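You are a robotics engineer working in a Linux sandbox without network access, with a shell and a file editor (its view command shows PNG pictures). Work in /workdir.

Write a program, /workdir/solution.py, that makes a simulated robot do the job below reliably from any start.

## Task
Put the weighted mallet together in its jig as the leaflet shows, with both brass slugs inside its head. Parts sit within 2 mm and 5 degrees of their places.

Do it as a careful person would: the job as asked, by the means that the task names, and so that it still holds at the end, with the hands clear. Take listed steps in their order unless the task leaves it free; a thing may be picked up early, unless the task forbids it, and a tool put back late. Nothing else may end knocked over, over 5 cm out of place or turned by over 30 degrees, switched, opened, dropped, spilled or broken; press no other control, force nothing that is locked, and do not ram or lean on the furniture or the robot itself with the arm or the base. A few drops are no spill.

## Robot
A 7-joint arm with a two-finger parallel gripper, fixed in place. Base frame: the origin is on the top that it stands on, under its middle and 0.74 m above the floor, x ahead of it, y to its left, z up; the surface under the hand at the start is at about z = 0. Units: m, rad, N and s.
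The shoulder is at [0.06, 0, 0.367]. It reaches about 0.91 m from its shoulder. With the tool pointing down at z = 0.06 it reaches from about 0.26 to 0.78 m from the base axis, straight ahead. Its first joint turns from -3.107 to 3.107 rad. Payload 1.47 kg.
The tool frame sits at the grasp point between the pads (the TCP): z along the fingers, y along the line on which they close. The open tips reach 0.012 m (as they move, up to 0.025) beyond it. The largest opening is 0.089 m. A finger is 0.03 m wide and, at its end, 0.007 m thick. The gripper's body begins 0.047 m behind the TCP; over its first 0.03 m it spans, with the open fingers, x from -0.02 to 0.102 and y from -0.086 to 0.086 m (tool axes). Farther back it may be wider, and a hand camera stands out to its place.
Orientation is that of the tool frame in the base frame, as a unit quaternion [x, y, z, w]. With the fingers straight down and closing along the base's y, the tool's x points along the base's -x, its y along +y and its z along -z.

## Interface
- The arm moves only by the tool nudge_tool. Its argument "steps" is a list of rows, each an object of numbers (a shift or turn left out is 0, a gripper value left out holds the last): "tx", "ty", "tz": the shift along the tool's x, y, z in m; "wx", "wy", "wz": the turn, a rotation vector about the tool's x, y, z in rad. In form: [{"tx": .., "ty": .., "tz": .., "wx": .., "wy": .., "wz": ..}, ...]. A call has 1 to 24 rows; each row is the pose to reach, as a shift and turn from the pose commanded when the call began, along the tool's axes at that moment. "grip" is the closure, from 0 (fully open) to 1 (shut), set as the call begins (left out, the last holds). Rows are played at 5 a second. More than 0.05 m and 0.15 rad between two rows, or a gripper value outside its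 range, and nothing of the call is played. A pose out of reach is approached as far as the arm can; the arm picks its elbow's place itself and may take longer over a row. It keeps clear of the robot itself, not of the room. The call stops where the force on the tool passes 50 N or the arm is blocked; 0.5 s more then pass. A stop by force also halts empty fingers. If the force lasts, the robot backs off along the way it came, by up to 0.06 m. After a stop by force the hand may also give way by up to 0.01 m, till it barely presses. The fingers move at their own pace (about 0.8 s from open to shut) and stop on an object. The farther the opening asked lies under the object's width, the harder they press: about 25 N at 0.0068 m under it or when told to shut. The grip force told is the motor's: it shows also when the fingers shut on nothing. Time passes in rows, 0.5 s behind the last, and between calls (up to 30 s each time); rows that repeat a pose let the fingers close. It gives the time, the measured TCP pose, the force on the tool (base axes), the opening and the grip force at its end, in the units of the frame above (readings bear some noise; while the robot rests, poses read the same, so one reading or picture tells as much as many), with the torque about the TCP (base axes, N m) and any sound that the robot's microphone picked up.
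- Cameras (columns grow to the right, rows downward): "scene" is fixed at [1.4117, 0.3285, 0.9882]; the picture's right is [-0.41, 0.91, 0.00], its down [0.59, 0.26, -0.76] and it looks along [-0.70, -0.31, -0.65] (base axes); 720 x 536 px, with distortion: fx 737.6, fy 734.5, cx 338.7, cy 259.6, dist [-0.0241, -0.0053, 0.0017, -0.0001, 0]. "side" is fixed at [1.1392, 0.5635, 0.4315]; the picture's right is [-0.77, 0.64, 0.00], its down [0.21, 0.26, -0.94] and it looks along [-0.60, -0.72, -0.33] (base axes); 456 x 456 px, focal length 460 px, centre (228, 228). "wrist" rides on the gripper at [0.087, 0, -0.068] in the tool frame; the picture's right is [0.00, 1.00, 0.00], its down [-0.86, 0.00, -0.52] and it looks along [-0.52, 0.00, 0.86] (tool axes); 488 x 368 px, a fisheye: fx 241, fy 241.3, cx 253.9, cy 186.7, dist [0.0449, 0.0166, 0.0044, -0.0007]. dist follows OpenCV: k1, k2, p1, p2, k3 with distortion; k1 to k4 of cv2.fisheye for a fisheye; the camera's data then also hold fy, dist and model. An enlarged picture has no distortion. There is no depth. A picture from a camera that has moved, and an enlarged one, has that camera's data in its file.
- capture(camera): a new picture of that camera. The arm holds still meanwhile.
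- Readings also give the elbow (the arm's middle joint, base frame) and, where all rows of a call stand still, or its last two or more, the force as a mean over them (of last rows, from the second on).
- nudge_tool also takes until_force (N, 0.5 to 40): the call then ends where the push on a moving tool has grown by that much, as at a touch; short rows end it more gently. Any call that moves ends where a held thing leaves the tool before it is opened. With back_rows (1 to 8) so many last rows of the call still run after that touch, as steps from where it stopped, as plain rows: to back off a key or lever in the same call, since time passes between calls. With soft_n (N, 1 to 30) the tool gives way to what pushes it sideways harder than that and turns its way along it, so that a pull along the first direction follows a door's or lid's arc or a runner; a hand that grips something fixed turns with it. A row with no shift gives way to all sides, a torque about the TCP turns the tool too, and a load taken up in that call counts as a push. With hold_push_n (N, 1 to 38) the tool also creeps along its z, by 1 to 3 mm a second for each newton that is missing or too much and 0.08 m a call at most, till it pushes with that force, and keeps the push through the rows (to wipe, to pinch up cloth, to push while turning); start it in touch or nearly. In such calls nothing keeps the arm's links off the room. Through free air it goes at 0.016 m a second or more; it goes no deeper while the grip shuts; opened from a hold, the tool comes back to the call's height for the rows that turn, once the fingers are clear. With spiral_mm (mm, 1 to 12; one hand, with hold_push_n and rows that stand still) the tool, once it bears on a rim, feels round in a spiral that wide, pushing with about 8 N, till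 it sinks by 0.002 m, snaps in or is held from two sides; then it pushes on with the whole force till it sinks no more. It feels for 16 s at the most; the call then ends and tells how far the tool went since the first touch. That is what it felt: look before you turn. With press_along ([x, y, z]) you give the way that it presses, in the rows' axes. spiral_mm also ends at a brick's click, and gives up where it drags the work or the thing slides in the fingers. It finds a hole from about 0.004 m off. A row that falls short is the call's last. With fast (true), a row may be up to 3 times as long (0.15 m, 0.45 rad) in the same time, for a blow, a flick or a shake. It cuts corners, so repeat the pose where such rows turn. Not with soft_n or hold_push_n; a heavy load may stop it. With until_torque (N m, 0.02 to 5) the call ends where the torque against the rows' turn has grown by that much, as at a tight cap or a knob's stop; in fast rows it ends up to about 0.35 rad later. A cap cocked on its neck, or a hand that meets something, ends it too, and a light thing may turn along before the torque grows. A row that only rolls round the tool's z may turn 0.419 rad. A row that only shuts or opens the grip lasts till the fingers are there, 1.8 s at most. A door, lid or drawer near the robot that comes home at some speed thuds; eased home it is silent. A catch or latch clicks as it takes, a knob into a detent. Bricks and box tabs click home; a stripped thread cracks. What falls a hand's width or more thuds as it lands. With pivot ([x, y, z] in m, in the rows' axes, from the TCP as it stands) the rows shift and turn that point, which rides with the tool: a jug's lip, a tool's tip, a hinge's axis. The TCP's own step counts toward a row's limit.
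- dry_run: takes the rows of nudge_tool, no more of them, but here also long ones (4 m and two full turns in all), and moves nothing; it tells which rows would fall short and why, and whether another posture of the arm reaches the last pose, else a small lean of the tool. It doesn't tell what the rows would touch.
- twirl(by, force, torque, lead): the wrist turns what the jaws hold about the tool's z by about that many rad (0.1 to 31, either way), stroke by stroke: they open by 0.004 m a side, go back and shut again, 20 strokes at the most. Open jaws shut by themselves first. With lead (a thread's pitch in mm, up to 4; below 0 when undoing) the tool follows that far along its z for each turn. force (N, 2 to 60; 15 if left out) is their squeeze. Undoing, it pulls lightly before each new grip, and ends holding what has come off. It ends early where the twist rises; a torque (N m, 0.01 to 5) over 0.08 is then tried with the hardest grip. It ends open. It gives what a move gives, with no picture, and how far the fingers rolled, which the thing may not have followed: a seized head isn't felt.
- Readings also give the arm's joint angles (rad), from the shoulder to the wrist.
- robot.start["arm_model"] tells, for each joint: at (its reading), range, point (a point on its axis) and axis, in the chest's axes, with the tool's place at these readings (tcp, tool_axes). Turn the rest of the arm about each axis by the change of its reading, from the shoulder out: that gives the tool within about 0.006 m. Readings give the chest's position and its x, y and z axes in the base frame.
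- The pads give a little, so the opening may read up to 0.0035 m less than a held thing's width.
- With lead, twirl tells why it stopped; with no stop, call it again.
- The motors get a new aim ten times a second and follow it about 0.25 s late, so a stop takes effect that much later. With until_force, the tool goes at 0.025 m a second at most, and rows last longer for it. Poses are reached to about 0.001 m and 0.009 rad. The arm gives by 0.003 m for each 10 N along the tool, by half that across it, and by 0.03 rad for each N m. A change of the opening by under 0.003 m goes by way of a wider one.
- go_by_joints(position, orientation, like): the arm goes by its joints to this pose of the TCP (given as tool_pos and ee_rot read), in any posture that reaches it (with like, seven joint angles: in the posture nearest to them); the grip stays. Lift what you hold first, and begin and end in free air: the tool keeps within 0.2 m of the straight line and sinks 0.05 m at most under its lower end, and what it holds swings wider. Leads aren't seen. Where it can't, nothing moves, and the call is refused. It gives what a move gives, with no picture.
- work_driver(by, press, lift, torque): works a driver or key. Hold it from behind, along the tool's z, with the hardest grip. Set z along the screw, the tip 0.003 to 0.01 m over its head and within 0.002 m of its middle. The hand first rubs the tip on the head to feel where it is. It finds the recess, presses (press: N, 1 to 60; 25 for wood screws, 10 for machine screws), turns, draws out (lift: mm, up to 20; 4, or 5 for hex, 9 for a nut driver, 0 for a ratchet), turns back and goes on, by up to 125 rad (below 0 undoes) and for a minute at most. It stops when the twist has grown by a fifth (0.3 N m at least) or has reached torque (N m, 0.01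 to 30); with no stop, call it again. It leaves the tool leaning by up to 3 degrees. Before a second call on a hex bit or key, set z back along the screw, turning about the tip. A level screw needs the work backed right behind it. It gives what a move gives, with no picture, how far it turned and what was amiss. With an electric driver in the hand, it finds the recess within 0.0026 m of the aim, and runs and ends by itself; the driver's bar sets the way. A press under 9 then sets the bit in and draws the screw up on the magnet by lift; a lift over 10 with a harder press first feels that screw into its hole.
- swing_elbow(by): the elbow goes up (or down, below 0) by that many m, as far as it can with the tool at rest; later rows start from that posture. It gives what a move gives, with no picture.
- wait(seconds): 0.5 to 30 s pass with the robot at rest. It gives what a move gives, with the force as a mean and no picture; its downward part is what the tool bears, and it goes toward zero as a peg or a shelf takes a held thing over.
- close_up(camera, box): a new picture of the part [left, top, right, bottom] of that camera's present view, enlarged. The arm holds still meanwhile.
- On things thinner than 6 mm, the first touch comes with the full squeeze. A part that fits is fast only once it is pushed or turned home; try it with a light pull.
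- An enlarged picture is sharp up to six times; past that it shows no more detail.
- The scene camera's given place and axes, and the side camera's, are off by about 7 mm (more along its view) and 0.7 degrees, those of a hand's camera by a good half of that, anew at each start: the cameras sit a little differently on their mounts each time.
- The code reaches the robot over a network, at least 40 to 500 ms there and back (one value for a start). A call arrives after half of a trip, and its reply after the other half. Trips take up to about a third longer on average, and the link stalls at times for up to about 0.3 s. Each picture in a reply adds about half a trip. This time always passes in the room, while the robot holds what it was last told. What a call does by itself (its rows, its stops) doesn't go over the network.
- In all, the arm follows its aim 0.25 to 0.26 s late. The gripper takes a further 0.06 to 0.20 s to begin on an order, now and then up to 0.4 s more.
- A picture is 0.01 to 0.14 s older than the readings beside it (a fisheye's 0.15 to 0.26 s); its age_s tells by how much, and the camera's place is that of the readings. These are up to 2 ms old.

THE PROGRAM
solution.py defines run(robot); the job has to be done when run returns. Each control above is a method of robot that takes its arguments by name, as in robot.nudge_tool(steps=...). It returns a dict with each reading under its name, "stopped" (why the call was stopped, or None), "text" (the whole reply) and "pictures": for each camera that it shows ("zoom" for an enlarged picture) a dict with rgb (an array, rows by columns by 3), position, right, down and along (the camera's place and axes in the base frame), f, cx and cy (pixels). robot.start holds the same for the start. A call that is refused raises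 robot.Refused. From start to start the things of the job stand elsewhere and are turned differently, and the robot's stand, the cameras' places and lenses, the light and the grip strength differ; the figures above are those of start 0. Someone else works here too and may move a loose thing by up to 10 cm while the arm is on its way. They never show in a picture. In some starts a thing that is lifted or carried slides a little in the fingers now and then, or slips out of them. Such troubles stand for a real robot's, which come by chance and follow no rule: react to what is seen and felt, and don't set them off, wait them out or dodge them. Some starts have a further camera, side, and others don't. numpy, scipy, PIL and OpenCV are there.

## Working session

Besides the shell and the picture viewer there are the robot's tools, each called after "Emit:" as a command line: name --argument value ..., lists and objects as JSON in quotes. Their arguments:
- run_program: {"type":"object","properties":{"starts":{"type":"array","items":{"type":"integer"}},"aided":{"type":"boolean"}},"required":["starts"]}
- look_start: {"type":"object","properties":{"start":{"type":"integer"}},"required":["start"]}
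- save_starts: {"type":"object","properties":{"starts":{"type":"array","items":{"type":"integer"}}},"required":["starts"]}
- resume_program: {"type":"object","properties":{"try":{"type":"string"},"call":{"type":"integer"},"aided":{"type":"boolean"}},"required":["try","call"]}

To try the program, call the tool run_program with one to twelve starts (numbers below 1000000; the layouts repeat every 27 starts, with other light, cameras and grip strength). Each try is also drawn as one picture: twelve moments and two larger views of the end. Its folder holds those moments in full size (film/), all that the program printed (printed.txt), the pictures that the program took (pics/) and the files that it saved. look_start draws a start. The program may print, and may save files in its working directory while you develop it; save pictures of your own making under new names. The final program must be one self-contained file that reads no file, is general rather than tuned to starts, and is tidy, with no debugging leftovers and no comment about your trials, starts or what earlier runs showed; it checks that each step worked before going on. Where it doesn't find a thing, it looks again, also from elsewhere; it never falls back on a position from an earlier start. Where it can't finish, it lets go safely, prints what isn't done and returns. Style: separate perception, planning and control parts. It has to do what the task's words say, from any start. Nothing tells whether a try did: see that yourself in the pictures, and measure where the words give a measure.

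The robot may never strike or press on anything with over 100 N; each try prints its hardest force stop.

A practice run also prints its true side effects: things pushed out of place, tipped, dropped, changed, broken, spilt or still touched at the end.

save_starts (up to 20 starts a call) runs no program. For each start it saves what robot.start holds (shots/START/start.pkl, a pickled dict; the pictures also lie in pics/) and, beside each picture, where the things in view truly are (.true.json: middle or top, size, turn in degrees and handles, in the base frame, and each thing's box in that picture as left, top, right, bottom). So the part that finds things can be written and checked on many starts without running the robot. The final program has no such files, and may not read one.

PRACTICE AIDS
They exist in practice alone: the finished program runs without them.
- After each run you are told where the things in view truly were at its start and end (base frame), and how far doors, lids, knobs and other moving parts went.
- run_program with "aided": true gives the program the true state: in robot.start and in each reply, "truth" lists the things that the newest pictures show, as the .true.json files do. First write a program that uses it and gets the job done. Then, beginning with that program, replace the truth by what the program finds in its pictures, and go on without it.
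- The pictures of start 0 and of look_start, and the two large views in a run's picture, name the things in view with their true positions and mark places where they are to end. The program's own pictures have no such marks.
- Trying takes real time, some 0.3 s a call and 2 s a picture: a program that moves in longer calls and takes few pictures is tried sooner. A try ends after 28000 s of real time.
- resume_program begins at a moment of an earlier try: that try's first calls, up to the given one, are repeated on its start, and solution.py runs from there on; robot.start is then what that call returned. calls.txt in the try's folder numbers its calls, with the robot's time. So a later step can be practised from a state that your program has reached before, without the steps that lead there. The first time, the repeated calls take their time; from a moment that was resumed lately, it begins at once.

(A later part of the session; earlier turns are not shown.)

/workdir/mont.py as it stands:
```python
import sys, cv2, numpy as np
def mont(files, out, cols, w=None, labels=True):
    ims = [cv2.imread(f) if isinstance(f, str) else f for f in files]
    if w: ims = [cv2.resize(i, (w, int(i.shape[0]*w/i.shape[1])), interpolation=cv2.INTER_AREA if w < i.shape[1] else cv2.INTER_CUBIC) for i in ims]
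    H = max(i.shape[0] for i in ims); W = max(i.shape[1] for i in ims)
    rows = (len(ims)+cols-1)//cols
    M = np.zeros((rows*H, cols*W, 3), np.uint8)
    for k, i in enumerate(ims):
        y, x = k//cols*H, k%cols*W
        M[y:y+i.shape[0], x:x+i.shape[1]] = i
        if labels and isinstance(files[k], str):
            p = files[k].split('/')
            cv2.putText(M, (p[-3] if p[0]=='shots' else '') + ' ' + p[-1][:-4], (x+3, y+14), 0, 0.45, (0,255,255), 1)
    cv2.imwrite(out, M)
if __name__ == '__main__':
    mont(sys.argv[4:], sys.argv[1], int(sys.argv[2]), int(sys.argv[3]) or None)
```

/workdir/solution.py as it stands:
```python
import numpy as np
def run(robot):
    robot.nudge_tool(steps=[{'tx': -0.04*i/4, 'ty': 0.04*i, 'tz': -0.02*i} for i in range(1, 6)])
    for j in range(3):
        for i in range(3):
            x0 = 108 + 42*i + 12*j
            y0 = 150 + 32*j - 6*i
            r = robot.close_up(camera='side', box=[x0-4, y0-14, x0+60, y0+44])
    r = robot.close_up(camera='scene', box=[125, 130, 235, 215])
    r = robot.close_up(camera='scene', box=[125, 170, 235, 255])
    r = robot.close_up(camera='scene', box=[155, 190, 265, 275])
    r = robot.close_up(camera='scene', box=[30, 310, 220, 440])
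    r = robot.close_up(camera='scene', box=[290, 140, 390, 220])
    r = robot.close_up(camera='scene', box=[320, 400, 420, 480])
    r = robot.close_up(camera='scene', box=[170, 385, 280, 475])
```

View /workdir/v/a.png

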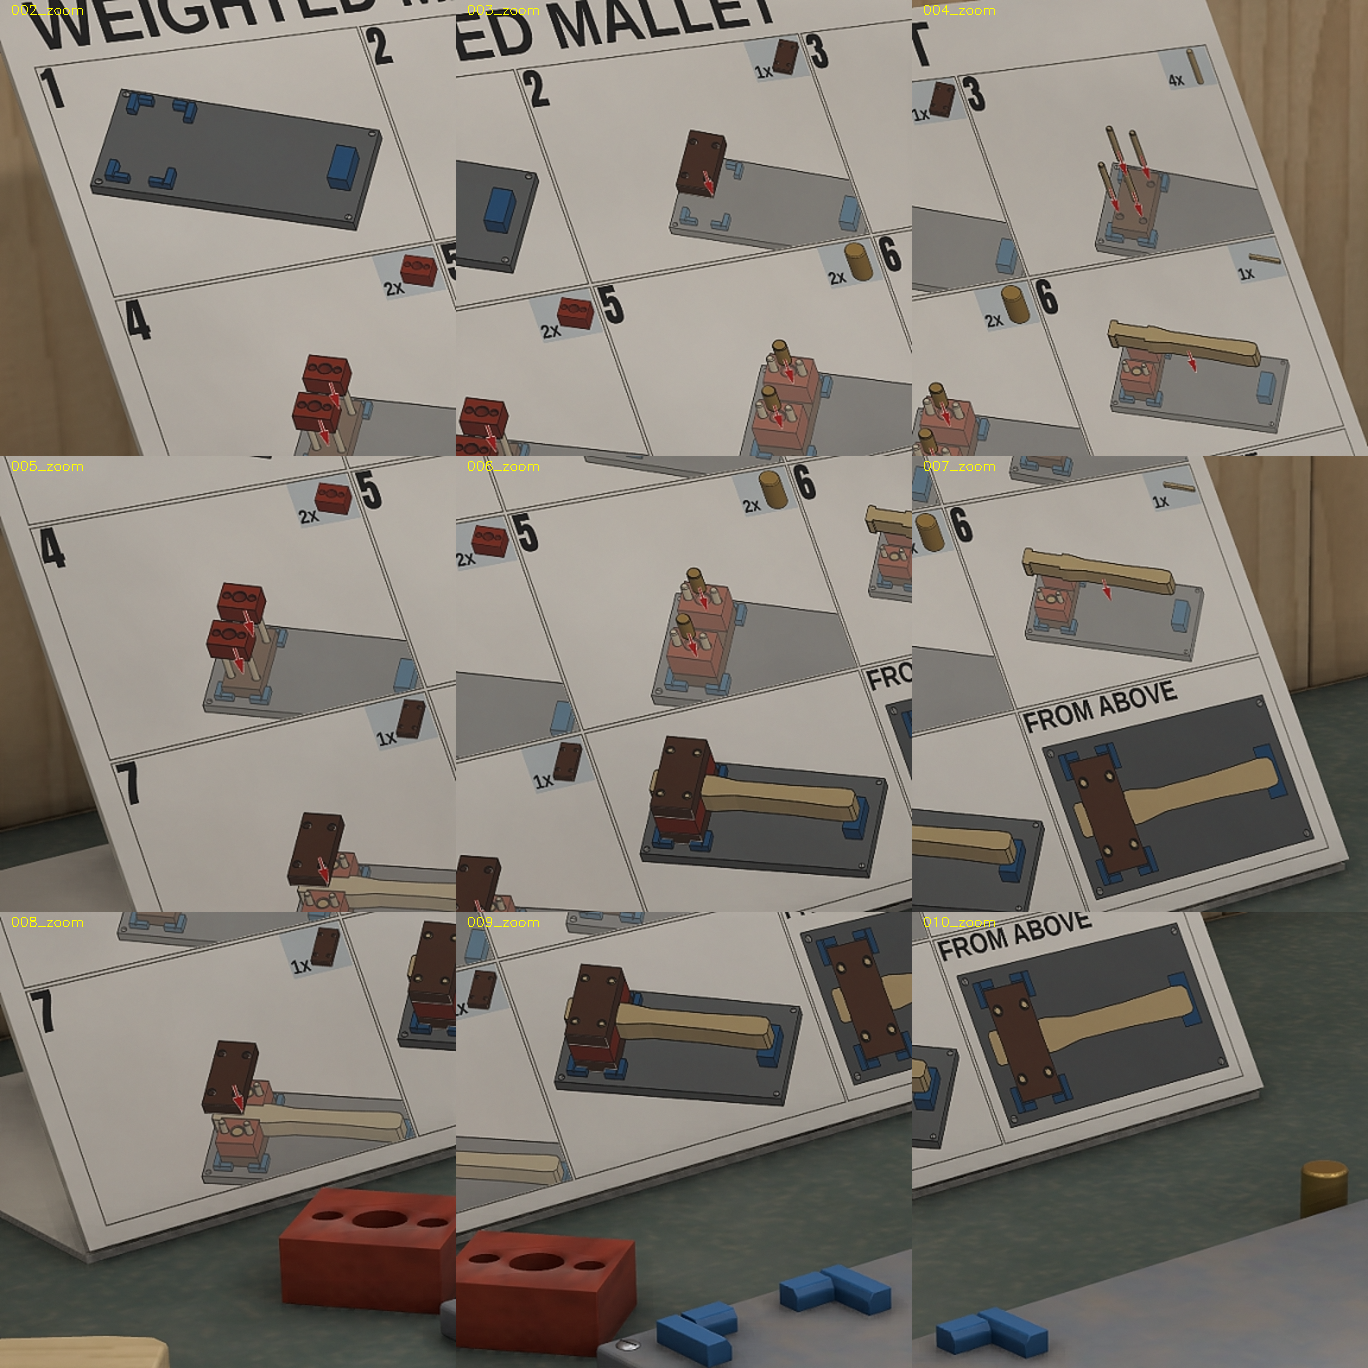

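View /workdir/v/b.png

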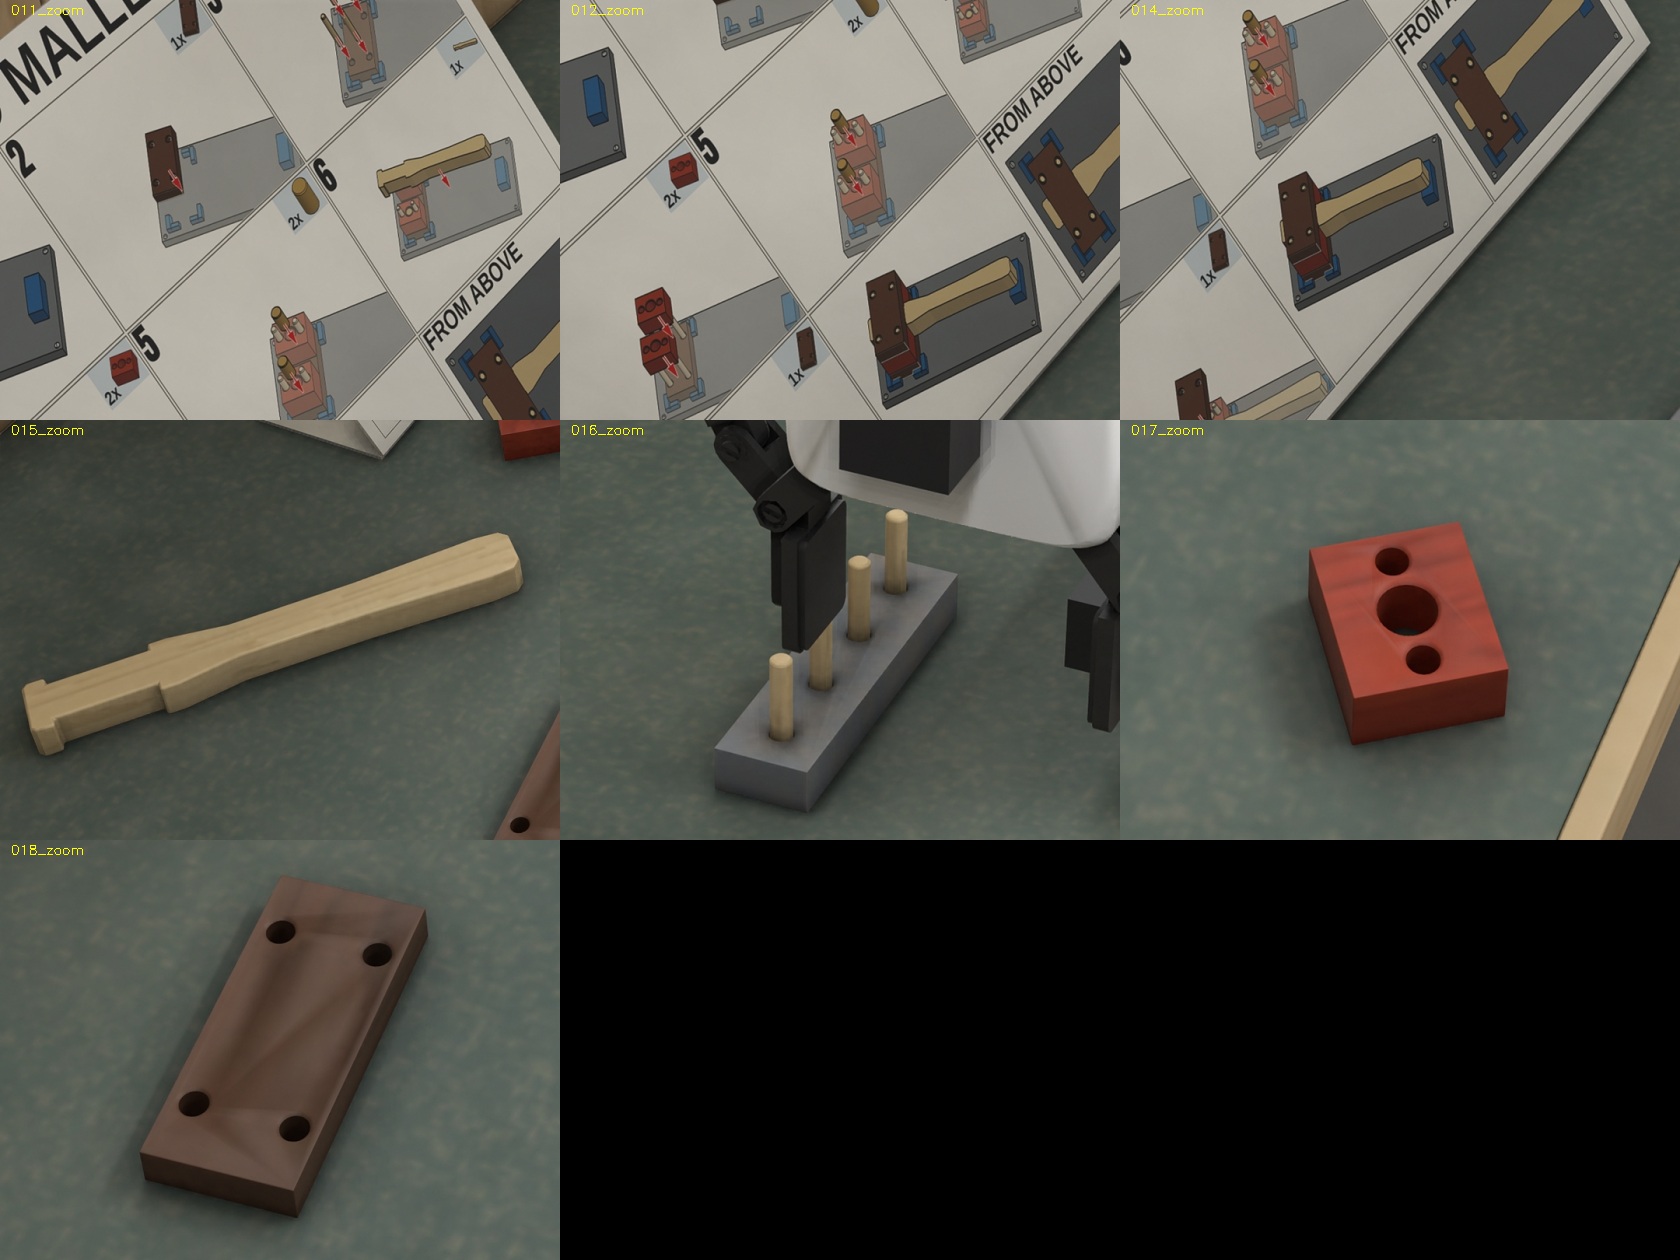

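View /workdir/v/c.png

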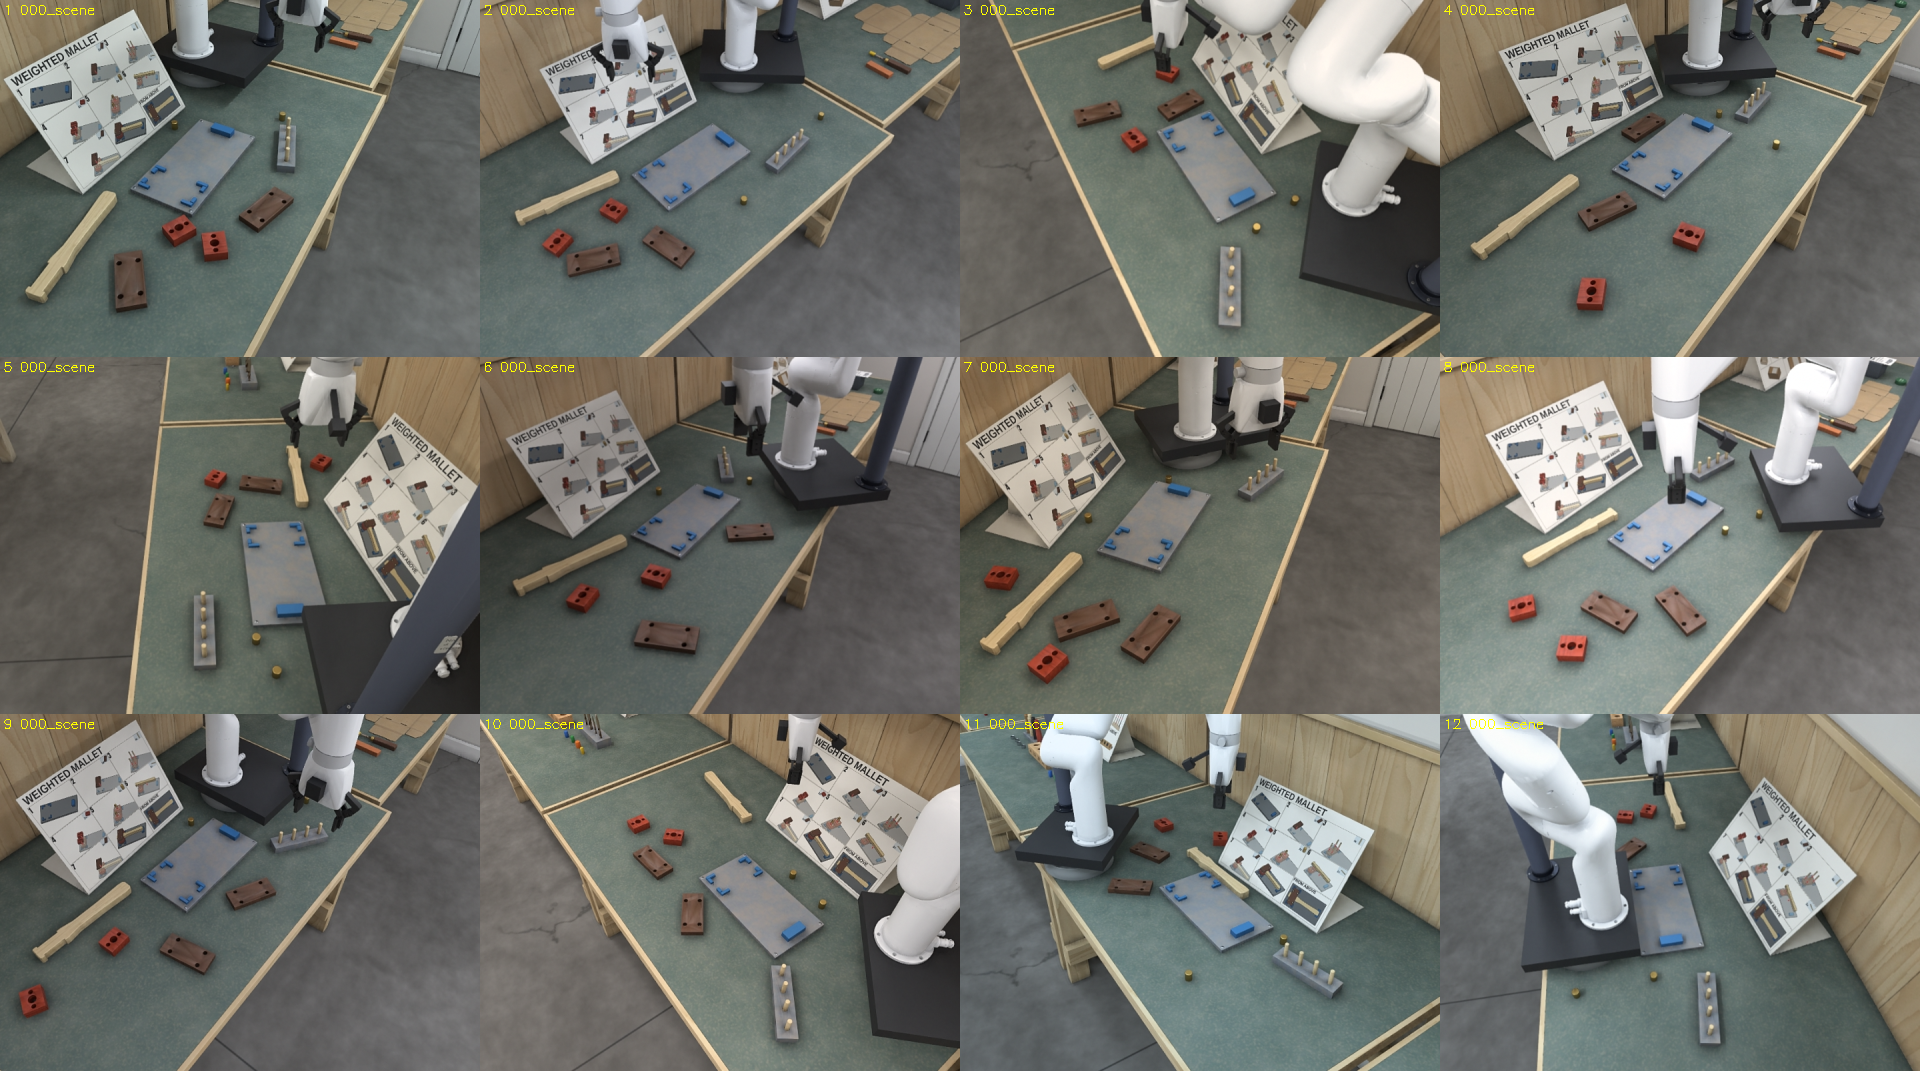

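```bash
cd /workdir && cat > geo.py <<'EOF'
import numpy as np, cv2, pickle, json
def proj(p, X):
    X = np.atleast_2d(X) - p['position']
    R = np.array([p['right'], p['down'], p['along']])
    c = X @ R.T
    fx = p['f']; fy = p.get('fy', fx)
    x, y = c[:,0]/c[:,2], c[:,1]/c[:,2]
    m = p.get('model')
    if m == 'radial':
        k1,k2,p1,p2,k3 = p['dist']; r2 = x*x+y*y
        d = 1+k1*r2+k2*r2**2+k3*r2**3
        x, y = x*d+2*p1*x*y+p2*(r2+2*x*x), y*d+p1*(r2+2*y*y)+2*p2*x*y
    elif m == 'fisheye':
        r = np.hypot(c[:,0], c[:,1]); th = np.arctan2(r, c[:,2]); k = p['dist']
        td = th*(1+k[0]*th**2+k[1]*th**4+k[2]*th**6+k[3]*th**8)
        x, y = c[:,0]*td/np.maximum(r,1e-9), c[:,1]*td/np.maximum(r,1e-9)
    return np.c_[fx*x+p['cx'], fy*y+p['cy']]
def ortho(p, z, x0, x1, y0, y1, res):
    xs = np.arange(x0, x1, res); ys = np.arange(y1, y0, -res)
    X, Y = np.meshgrid(xs, ys)
    uv = proj(p, np.c_[X.ravel(), Y.ravel(), np.full(X.size, z)]).astype(np.float32)
    return cv2.remap(p['rgb'][:,:,::-1].copy(), uv[:,0].reshape(X.shape), uv[:,1].reshape(X.shape), cv2.INTER_LINEAR)
def load(s): return pickle.load(open(f'shots/{s}/start.pkl','rb'))
EOF
python3 - <<'EOF'
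from geo import *
from mont import mont
ims=[]
for s in [0,3,8,12,15,18]:
    st=load(s); im=ortho(st['pictures']['scene'],0.1,-0.3,0.3,-0.3,0.3,0.0012)
    for k in range(-3,4):
        c=int((k*.1+.3)/.0012); cv2.line(im,(c,0),(c,499),(0,255,0) if k else (0,0,255),1); cv2.line(im,(0,c),(499,c),(0,255,0) if k else (0,0,255),1)
    ims.append(im)
mont(ims,'v/a.png',3)
mont([f'shots/{i}/pics/000_side.png' for i in (3,5,8,11,12,15,18,19)],'v/b.png',4)
for s in range(0,20,3):
    st=load(s); w=st['pictures']['wrist']; print({k:v for k,v in w.items() if k in('f','cx','cy','fy','dist')}, w['position']-st['tool_pos'], w['along'], st['gripper_width'], st['joint angles'])
EOF
```

```text
{'f': 241.0, 'cx': 253.9, 'cy': 186.7, 'fy': 241.3, 'dist': array([ 0.0449,  0.0166,  0.0044, -0.0007])} [-0.0861  0.0005  0.067 ] [ 0.517   0.0017 -0.856 ] 0.089 [-0.426, 0.112, -0.047, 2.114, 0.007, 0.916, 2.665]
{'f': 241.0, 'cx': 253.9, 'cy': 186.7, 'fy': 241.3, 'dist': array([ 0.0449,  0.0166,  0.0044, -0.0007])} [-0.0867  0.0004  0.0668] [ 5.188e-01 -4.000e-04 -8.548e-01] 0.089 [1.026, 0.822, -1.592, 2.053, 0.876, 1.264, 2.217]
{'f': 241.0, 'cx': 253.9, 'cy': 186.7, 'fy': 241.3, 'dist': array([ 0.0449,  0.0166,  0.0044, -0.0007])} [-0.0873 -0.0002  0.0673] [ 0.5184 -0.0015 -0.8552] 0.0889 [0.693, -0.309, 0.12, 2.37, 0.042, 1.079, -2.353]
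{'f': 241.0, 'cx': 253.9, 'cy': 186.7, 'fy': 241.3, 'dist': array([ 0.0449,  0.0166,  0.0044, -0.0007])} [-8.72e-02  1.00e-04  6.71e-02] [ 0.5169 -0.0014 -0.856 ] 0.0888 [1.045, -0.065, 0.127, 2.246, 0.01, 0.96, -1.974]
{'f': 241.0, 'cx': 253.9, 'cy': 186.7, 'fy': 241.3, 'dist': array([ 0.0449,  0.0166,  0.0044, -0.0007])} [-0.0866  0.0002  0.0674] [ 0.518  -0.0012 -0.8554] 0.089 [0.874, -0.408, 0.119, 2.559, 0.056, 0.99, -2.19]
{'f': 241.0, 'cx': 253.9, 'cy': 186.7, 'fy': 241.3, 'dist': array([ 0.0449,  0.0166,  0.0044, -0.0007])} [-0.0869 -0.0009  0.0674] [ 5.182e-01  4.000e-04 -8.553e-01] 0.0885 [0.016, 0.08, -0.387, 2.089, 0.038, 0.979, 2.751]
{'f': 241.0, 'cx': 253.9, 'cy': 186.7, 'fy': 241.3, 'dist': array([ 0.0449,  0.0166,  0.0044, -0.0007])} [-0.0861  0.0002  0.0673] [ 0.5172 -0.0009 -0.8559] 0.0889 [-1.433, -0.869, 0.944, 2.323, 0.672, 1.456, 2.346]
```

View /workdir/v/a.png

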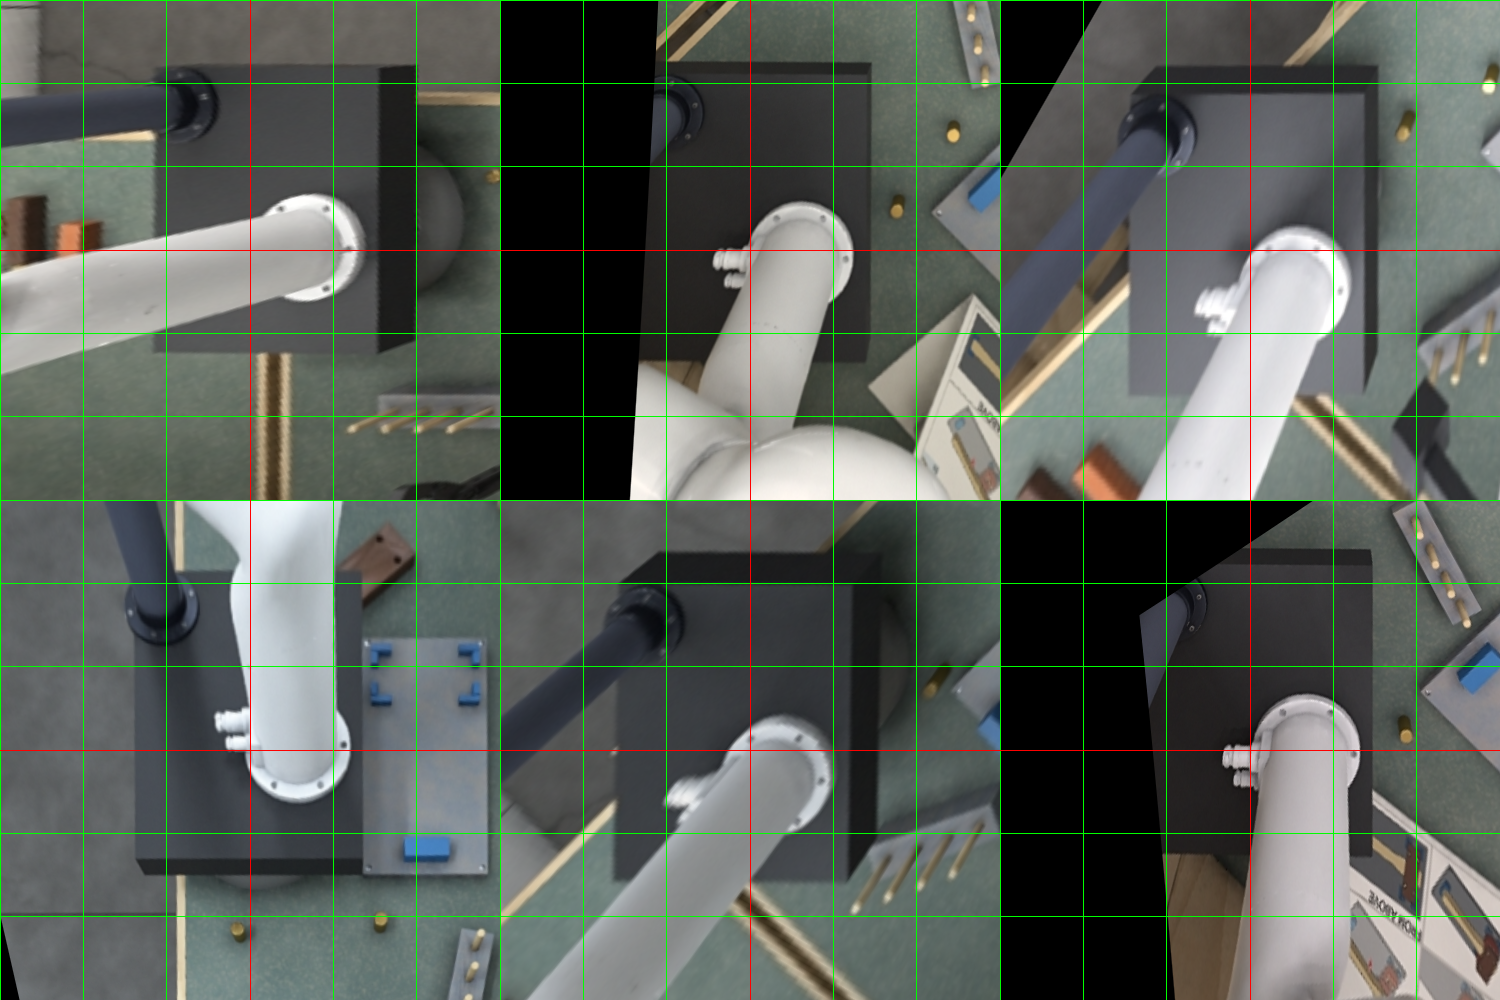

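View /workdir/v/b.png

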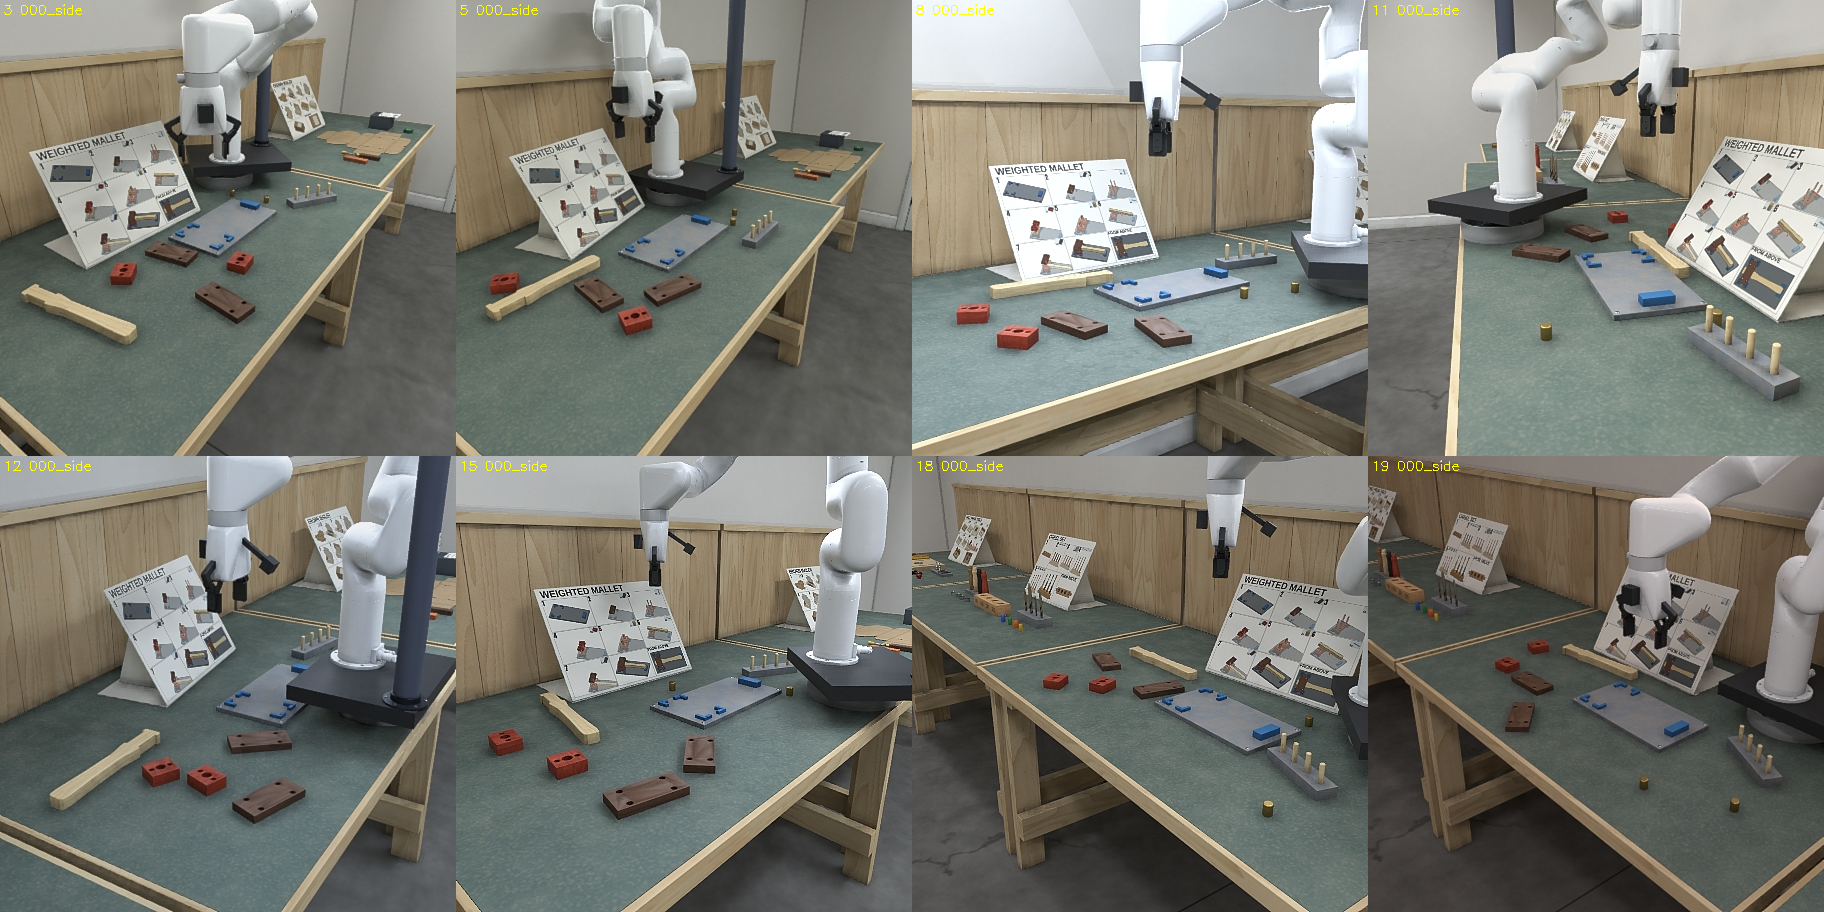

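```bash
cd /workdir && cat > exphead.py <<'EOF'
import numpy as np, pickle, time
from scipy.spatial.transform import Rotation as Rot
np.set_printoptions(precision=4, suppress=True, linewidth=200)
DOWN = np.diag([-1., 1., -1.])
def Rz(a): return Rot.from_euler('z', a).as_matrix()
def Ry(a): return Rot.from_euler('y', a).as_matrix()
def Rx(a): return Rot.from_euler('x', a).as_matrix()
def ori(yaw, tilt=0, roll=0): return Rz(np.radians(yaw)) @ DOWN @ Ry(np.radians(tilt)) @ Rx(np.radians(roll))
class Arm:
    def __init__(s, robot):
        s.r = robot; s.last = robot.start; s.sync(); s.log = []
    def meas(s): return np.array(s.last['tool_pos']), Rot.from_quat(s.last['ee_rot']).as_matrix()
    def sync(s): s.p, s.R = s.meas()
    def row(s, p, R):
        t = s.R.T @ (p - s.p); w = Rot.from_matrix(s.R.T @ R).as_rotvec()
        return dict(zip(('tx','ty','tz','wx','wy','wz'), map(float, np.r_[t, w])))
    def go(s, p, R=None, step=0.04, hold=1, **kw):
        p = np.array(p, float); R = s.R if R is None else R
        while True:
            w = Rot.from_matrix(s.R.T @ R).as_rotvec()
            n = max(1, int(np.ceil(max(np.linalg.norm(p - s.p)/step, np.linalg.norm(w)/0.14))))
            m = min(n, 24-hold)
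            P = [(s.p + (p-s.p)*i/n, s.R @ Rot.from_rotvec(w*i/n).as_matrix()) for i in range(1, m+1)]
            if m == n: P += [P[-1]]*hold
            s.last = s.r.nudge_tool(steps=[s.row(*x) for x in P], **kw)
            s.p, s.R = P[-1]
            if s.last['stopped']:
                print('STOP', s.last['text']); s.sync(); break
            if m == n: break
        return s.last
    def err(s):
        p, R = s.meas()
        return np.r_[(p - s.p)*1e3, Rot.from_matrix(R @ s.R.T).as_rotvec()*1e3]
    def snap(s, tag, box=None):
        r = s.r.capture(camera='wrist') if box is None else s.r.close_up(camera='wrist', box=[int(b) for b in box])
        pic = list(r['pictures'].values())[0]
        s.log.append(dict(tag=tag, pic=pic, cmd=(s.p, s.R), meas=s.meas(), q=s.last['joint angles'], w=s.last['gripper_width'], box=box, truth=r.get('truth')))
        return pic
    def zoom(s, tag, X, rad):
        p, R = s.p, s.R
        c = p + R @ [0.087, 0, -0.068]; A = np.array([[0,1,0],[-.856,0,-.517],[-.517,0,.856]]) @ R.T
        v = A @ (np.array(X) - c); d = np.linalg.norm(v); r = np.hypot(*v[:2]); th = np.arctan2(r, v[2]); th *= 1+.0449*th**2+.0166*th**4
        u = np.array([253.9, 186.7]) + 241*th*v[:2]/r; h = max(241*rad/d, 30)
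        return s.snap(tag, [max(u[0]-h,0), max(u[1]-h,0), min(u[0]+h,488), min(u[1]+h,368)])
    def save(s): pickle.dump(s.log, open('log.pkl', 'wb'))
EOF
cat exphead.py > solution.py; cat >> solution.py <<'EOF'
def run(robot):
    a = Arm(robot)
    t0 = time.time()
    print(a.go([0.5, -0.15, 0.2])['text']); print(list(a.last), list(a.last.get('pictures', {})))
    J = np.array([0.545, -0.165, 0.012])
    k = 0
    for yaw, tilt, roll, off, h in [(0,0,0,0,.12),(0,0,0,0.03,.07),(45,0,0,0,.12),(90,0,0,0,.12),(135,0,0,0,.12),(90,-20,0,0,.12),(0,20,0,0,.12),(0,-20,0,0,.12),(0,0,15,0,.12),(-60,0,0,0,.12),(-90,0,0,0,.12),(0,0,0,0,.22)]:
        R = ori(yaw, tilt, roll)
        p = J + R @ [off, 0, -h]
        r = a.go(p, R)
        print(k, 'err', a.err(), r['time'], r['ft_force'], time.time()-t0)
        a.zoom(f'jig{k}', J, 0.095)
        e1 = a.err()
        k += 1
        print('   zoom', time.time()-t0)
    r = robot.wait(seconds=1.0); print(r['text'])
    a.snap('full')
    for name, X, yaw, rad in [('cheek', [0.536,-0.022,0.016], -28, .075), ('core', [0.736,0.088,0.024], 37, .04), ('slug', [0.302,-0.272,0.023], -90, .02), ('dowel', [0.172,-0.246,0.04], -90, .035)]:
        for dy, h in ((0, .07), (40, .09)):
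            R = ori(yaw+dy)
            a.go(np.r_[a.p[:2], 0.22]); a.go(np.r_[X[:2], 0.22], R)
            a.go(np.array(X) + R @ [-0.02, 0, -h], R)
            print(name, 'err', a.err())
            a.zoom(name, X, rad)
    a.go(np.r_[a.p[:2], 0.22]); a.go([0.4, 0, 0.22], ori(0))
    for X, R in [([0.176,0.063,0.03], ori(0)), ([0.176,0.063,0.03], ori(0,30)), ([0.176,0.063,0.03], ori(0,-30)), ([0.176,0.063,0.03], ori(0,50)), ([0.176,0.063,0.03], ori(0,-50)), ([0.88,0,0.03], ori(0)), ([0.88,0,0.03], ori(0,20)), ([0.88,0,0.03], ori(0,-20))]:
        t = time.time()
        r = robot.dry_run(steps=[a.row(np.array(X), R)])
        print(X, R[:,2], r, time.time()-t)
    a.save()
EOF
```

```text
(no output)
```

Emit:
run_program --starts '[0]'

```text
start 0: the program ran to its end; ended at 79 s after 69 calls; force stops 0; side effects: none; picture: runs/004_start0/film.png
truly, at the start (base frame, m): mallet cheek middle [0.536, -0.022, 0.008], turned 62.0 degrees; mallet cheek middle [0.807, -0.136, 0.008], turned 98.0 degrees; mallet core middle [0.736, 0.088, 0.012], turned -143.0 degrees; brass slug middle [0.176, 0.063, 0.012], turned 96.0 degrees; mallet core middle [0.563, -0.31, 0.012], turned -51.0 degrees; brass slug middle [0.302, -0.272, 0.012], turned 56.0 degrees; maple dowel middle [0.172, -0.246, 0.033], turned -180.0 degrees; maple dowel middle [0.13, -0.246, 0.033], turned -180.0 degrees; maple dowel middle [0.088, -0.246, 0.033], turned -180.0 degrees; maple dowel middle [0.046, -0.247, 0.033], turned -180.0 degrees; mallet handle middle [0.789, -0.349, 0.012], turned 140.0 degrees; mallet leaflet middle [0.424, -0.49, 0.133], turned -178.0 degrees
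truly, at the end (base frame, m): mallet cheek middle [0.536, -0.022, 0.008], turned 62.0 degrees; mallet cheek middle [0.807, -0.136, 0.008], turned 98.0 degrees; mallet core middle [0.736, 0.088, 0.012], turned -143.0 degrees; brass slug middle [0.176, 0.063, 0.012], turned 96.0 degrees; mallet core middle [0.563, -0.31, 0.012], turned -51.0 degrees; brass slug middle [0.302, -0.272, 0.012], turned 56.0 degrees; maple dowel middle [0.172, -0.246, 0.033], turned -180.0 degrees; maple dowel middle [0.13, -0.246, 0.033], turned -180.0 degrees; maple dowel middle [0.088, -0.246, 0.033], turned -180.0 degrees; maple dowel middle [0.046, -0.247, 0.033], turned -180.0 degrees; mallet handle middle [0.789, -0.349, 0.012], turned 140.0 degrees; dowel rack middle [0.109, -0.246, 0.011], turned -180.0 degrees; mallet leaflet middle [0.426, -0.504, 0.133], turned -175.0 degrees
rad; no clear posture reaches the last pose from here)", 'pictures': {}} 0.32476329803466797
[0.176, 0.063, 0.03] [ 0.5    0.    -0.866] {'stopped': None, 'text': "would fall short: row 1 (row 1: the arm would meet the robot's body; short by 0.186 m and 0.314 rad; no clear posture reaches the last pose from here)", 'would fall short': "row 1 (row 1: the arm would meet the robot's body; short by 0.186 m and 0.314 rad; no clear posture reaches the last pose from here)", 'pictures': {}} 0.4015040397644043
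[0.176, 0.063, 0.03] [-0.766   0.     -0.6428] {'stopped': None, 'text': "would fall short: row 1 (row 1: the arm would meet the robot's body; short by 0.094 m and 0.262 rad; no clear posture reaches the last pose from here; it does with the tool turned by [0.017, 0.436, -0.279] rad about the base axes)", 'would fall short': "row 1 (row 1: the arm would meet the robot's body; short by 0.094 m and 0.262 rad; no clear posture reaches the last pose from here; it does with the tool turned by [0.017, 0.436, -0.279] rad about the base axes)", 'pictures': {}} 0.410534143447876
[0.176, 0.063, 0.03] [ 0.766   0.     -0.6428] {'stopped': None, 'text': "would fall short: row 1 (row 1: the arm would meet the robot's body; short by 0.2 m and 0.593 rad; no clear posture reaches the last pose from here; it does with the tool turned by [0.297, 0.175, 0.401] rad about the base axes)", 'would fall short': "row 1 (row 1: the arm would meet the robot's body; short by 0.2 m and 0.593 rad; no clear posture reaches the last pose from here; it does with the tool turned by [0.297, 0.175, 0.401] rad about the base axes)", 'pictures': {}} 0.3911709785461426
[0.88, 0, 0.03] [ 0.  0. -1.] {'stopped': None, 'text': 'every row is in reach', 'every row is in reach': '', 'pictures': {}} 0.20729970932006836
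[0.88, 0, 0.03] [-0.342   0.     -0.9397] {'stopped': None, 'text': 'would fall short: row 1 (row 1: the arm is stretched; short by 0.068 m and 0.052 rad; no clear posture reaches the last pose from here; it does with the tool turned by [0.262, -0.454, 0.0] rad about the base axes)', 'would fall short': 'row 1 (row 1: the arm is stretched; short by 0.068 m and 0.052 rad; no clear posture reaches the last pose from here; it does with the tool turned by [0.262, -0.454, 0.0] rad about the base axes)', 'pictures': {}} 0.3862583637237549
[0.88, 0, 0.03] [ 0.342   0.     -0.9397] {'stopped': None, 'text': 'every row is in reach', 'every row is in reach': '', 'pictures': {}} 0.22228145599365234
```

```bash
cd /workdir && cut -c1-330 runs/004_start0/printed.txt | head -90; ls runs/004_start0; python3 mont.py v/a.png 5 380 $(ls runs/004_start0/pics/*.png | tail -21 | grep -v wrist)
```

```text
time: 1.4
tool_pos: [0.5003, -0.1499, 0.2002]
ee_rot: [0.0, 1.0, 0.0, 0.0]
ft_force: [-1.2, -0.1, -0.3]
torque: [0.02, 0.04, -0.02]
gripper_width: 0.089
grip_force: 0.0
joint angles: [-0.335, 0.168, 0.007, 2.232, -0.002, 0.742, 2.815]
elbow: [0.1565, -0.0347, 0.6464]
joints allow a turn about the tool's z of: [0.175, -5.934]
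chest position: [-0.0, 0.0, 0.3672]
chest axes: [[1.0, 0.0, 0.0], [0.0, 1.0, 0.0], [0.0, 0.0, 1.0]]
['stopped', 'text', 'time', 'tool_pos', 'ee_rot', 'ft_force', 'torque', 'gripper_width', 'grip_force', 'joint angles', 'elbow', "joints allow a turn about the tool's z of", 'chest position', 'chest axes', 'pictures'] []
0 err [-0.3  0.3  0.   0.   0.   0. ] 2.9 [-0.1, 0.1, 0.8] 1.2419793605804443
   zoom 2.45874285697937
1 err [-0.1  0.6  0.7  0.   0.   0. ] 4.3 [-1.4, 0.7, 0.0] 2.992262840270996
   zoom 4.202124834060669
2 err [0.5    0.     0.     1.8473 0.7652 0.4926] 6.5 [-0.3, -0.7, 0.6] 4.949866533279419
   zoom 7.339552402496338
3 err [ 0.1  0.2 -0.1  0.   0.   0. ] 8.7 [0.1, -0.1, 1.1] 8.28898286819458
   zoom 9.48855185508728
4 err [ 0.4     0.4     0.3    -2.6135 -1.0826  1.3552] 10.9 [-0.4, 0.1, 1.1] 10.28207278251648
   zoom 11.664417028427124
5 err [ 0.3     0.2424 -0.1631 -2.2611 -2.5399 -1.8839] 13.4 [-0.1, -0.2, 0.5] 12.498200178146362
   zoom 14.746829271316528
6 err [ 0.2576  0.4    -0.1631  4.2862 -1.3433  1.2749] 17.0 [0.0, 0.3, -0.3] 15.934521198272705
   zoom 17.24772596359253
7 err [-0.6576  0.5     0.4369  1.6219 -0.626   2.3163] 19.0 [0.9, 0.7, 0.9] 17.930419206619263
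   zoom 19.91990351676941
8 err [-0.3    -0.4583  0.5889 -3.0393  1.7223 -2.2445] 20.8 [-0.3, -0.2, -0.6] 20.46443819999695
   zoom 21.90611481666565
9 err [-0.6     0.8    -0.1     1.0005  1.733   1.7075] 24.2 [-0.3, -0.6, -0.5] 23.323607444763184
   zoom 25.013701915740967
10 err [ -0.6      0.7     -0.2     -1.4314   1.4314 525.3061] 26.0 [-0.3, 0.0, 0.1] 25.841989040374756
   zoom 27.076879739761353
11 err [  0.4      0.3     -0.1     -0.      -4.0449 525.8403] 29.4 [0.2, -0.5, 0.2] 28.27092719078064
   zoom 30.691448211669922
time: 31.2
tool_pos: [0.5454, -0.1648, 0.2319]
ee_rot: [-0.259, 0.966, -0.001, 0.001]
ft_force: [-0.5, 0.4, -0.8]
mean force: [-0.07, -0.26, 0.27]
torque: [0.02, 0.0, 0.02]
gripper_width: 0.089
grip_force: 0.0
joint angles: [0.831, 1.328, -1.702, 1.911, 1.302, 1.609, 1.517]
elbow: [0.2888, 0.175, 0.4425]
chest position: [-0.0, 0.0, 0.3672]
chest axes: [[1.0, 0.0, 0.0], [0.0, 1.0, 0.0], [0.0, 0.0, 1.0]]
cheek err [-69.059  -13.6106  -0.1     -0.4893  -1.9626 522.6887]
cheek err [-75.463  -13.1582  -0.4      3.8113   2.4341 522.6104]
core err [-160.3727   68.4637   -1.4      -1.2837    3.8365  523.5771]
core err [-162.999    62.0126    0.5      -1.2591    1.5829  523.484 ]
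slug err [  95.5    -103.9      -0.2       0.       -0.      525.3063]
slug err [ 92.2442 -99.4791   0.4      0.9789  -2.6896 520.6537]
dowel err [  99.3    -171.9      -0.1       0.       -0.      519.1098]
dowel err [  96.9442 -166.3791    0.1       0.       -0.      522.9727]
[0.176, 0.063, 0.03] [ 0.  0. -1.] {'stopped': None, 'text': "would fall short: row 1 (row 1: the arm would meet the robot's body; short by 0.153 m and 0.0 rad; no clear posture reaches the last pose from here)", 'would fall short': "row 1 (row 1: the arm would meet the robot's body; short by 0.153 m and 0.0 rad; no clear postur
[0.176, 0.063, 0.03] [-0.5    0.    -0.866] {'stopped': None, 'text': "would fall short: row 1 (row 1: the arm would meet the robot's body; short by 0.094 m and 0.175 rad; no clear posture reaches the last pose from here)", 'would fall short': "row 1 (row 1: the arm would meet the robot's body; short by 0.094 m and 0.175 rad; no
[0.176, 0.063, 0.03] [ 0.5    0.    -0.866] {'stopped': None, 'text': "would fall short: row 1 (row 1: the arm would meet the robot's body; short by 0.186 m and 0.314 rad; no clear posture reaches the last pose from here)", 'would fall short': "row 1 (row 1: the arm would meet the robot's body; short by 0.186 m and 0.314 rad; no
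[0.176, 0.063, 0.03] [-0.766   0.     -0.6428] {'stopped': None, 'text': "would fall short: row 1 (row 1: the arm would meet the robot's body; short by 0.094 m and 0.262 rad; no clear posture reaches the last pose from here; it does with the tool turned by [0.017, 0.436, -0.279] rad about the base axes)", 'would fall short': "ro
[0.176, 0.063, 0.03] [ 0.766   0.     -0.6428] {'stopped': None, 'text': "would fall short: row 1 (row 1: the arm would meet the robot's body; short by 0.2 m and 0.593 rad; no clear posture reaches the last pose from here; it does with the tool turned by [0.297, 0.175, 0.401] rad about the base axes)", 'would fall short': "row 1
[0.88, 0, 0.03] [ 0.  0. -1.] {'stopped': None, 'text': 'every row is in reach', 'every row is in reach': '', 'pictures': {}} 0.20729970932006836
[0.88, 0, 0.03] [-0.342   0.     -0.9397] {'stopped': None, 'text': 'would fall short: row 1 (row 1: the arm is stretched; short by 0.068 m and 0.052 rad; no clear posture reaches the last pose from here; it does with the tool turned by [0.262, -0.454, 0.0] rad about the base axes)', 'would fall short': 'row 1 (row 1: the arm is
[0.88, 0, 0.03] [ 0.342   0.     -0.9397] {'stopped': None, 'text': 'every row is in reach', 'every row is in reach': '', 'pictures': {}} 0.22228145599365234
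calls.txt
film
film.png
log.pkl
pics
printed.txt
solution.py
```

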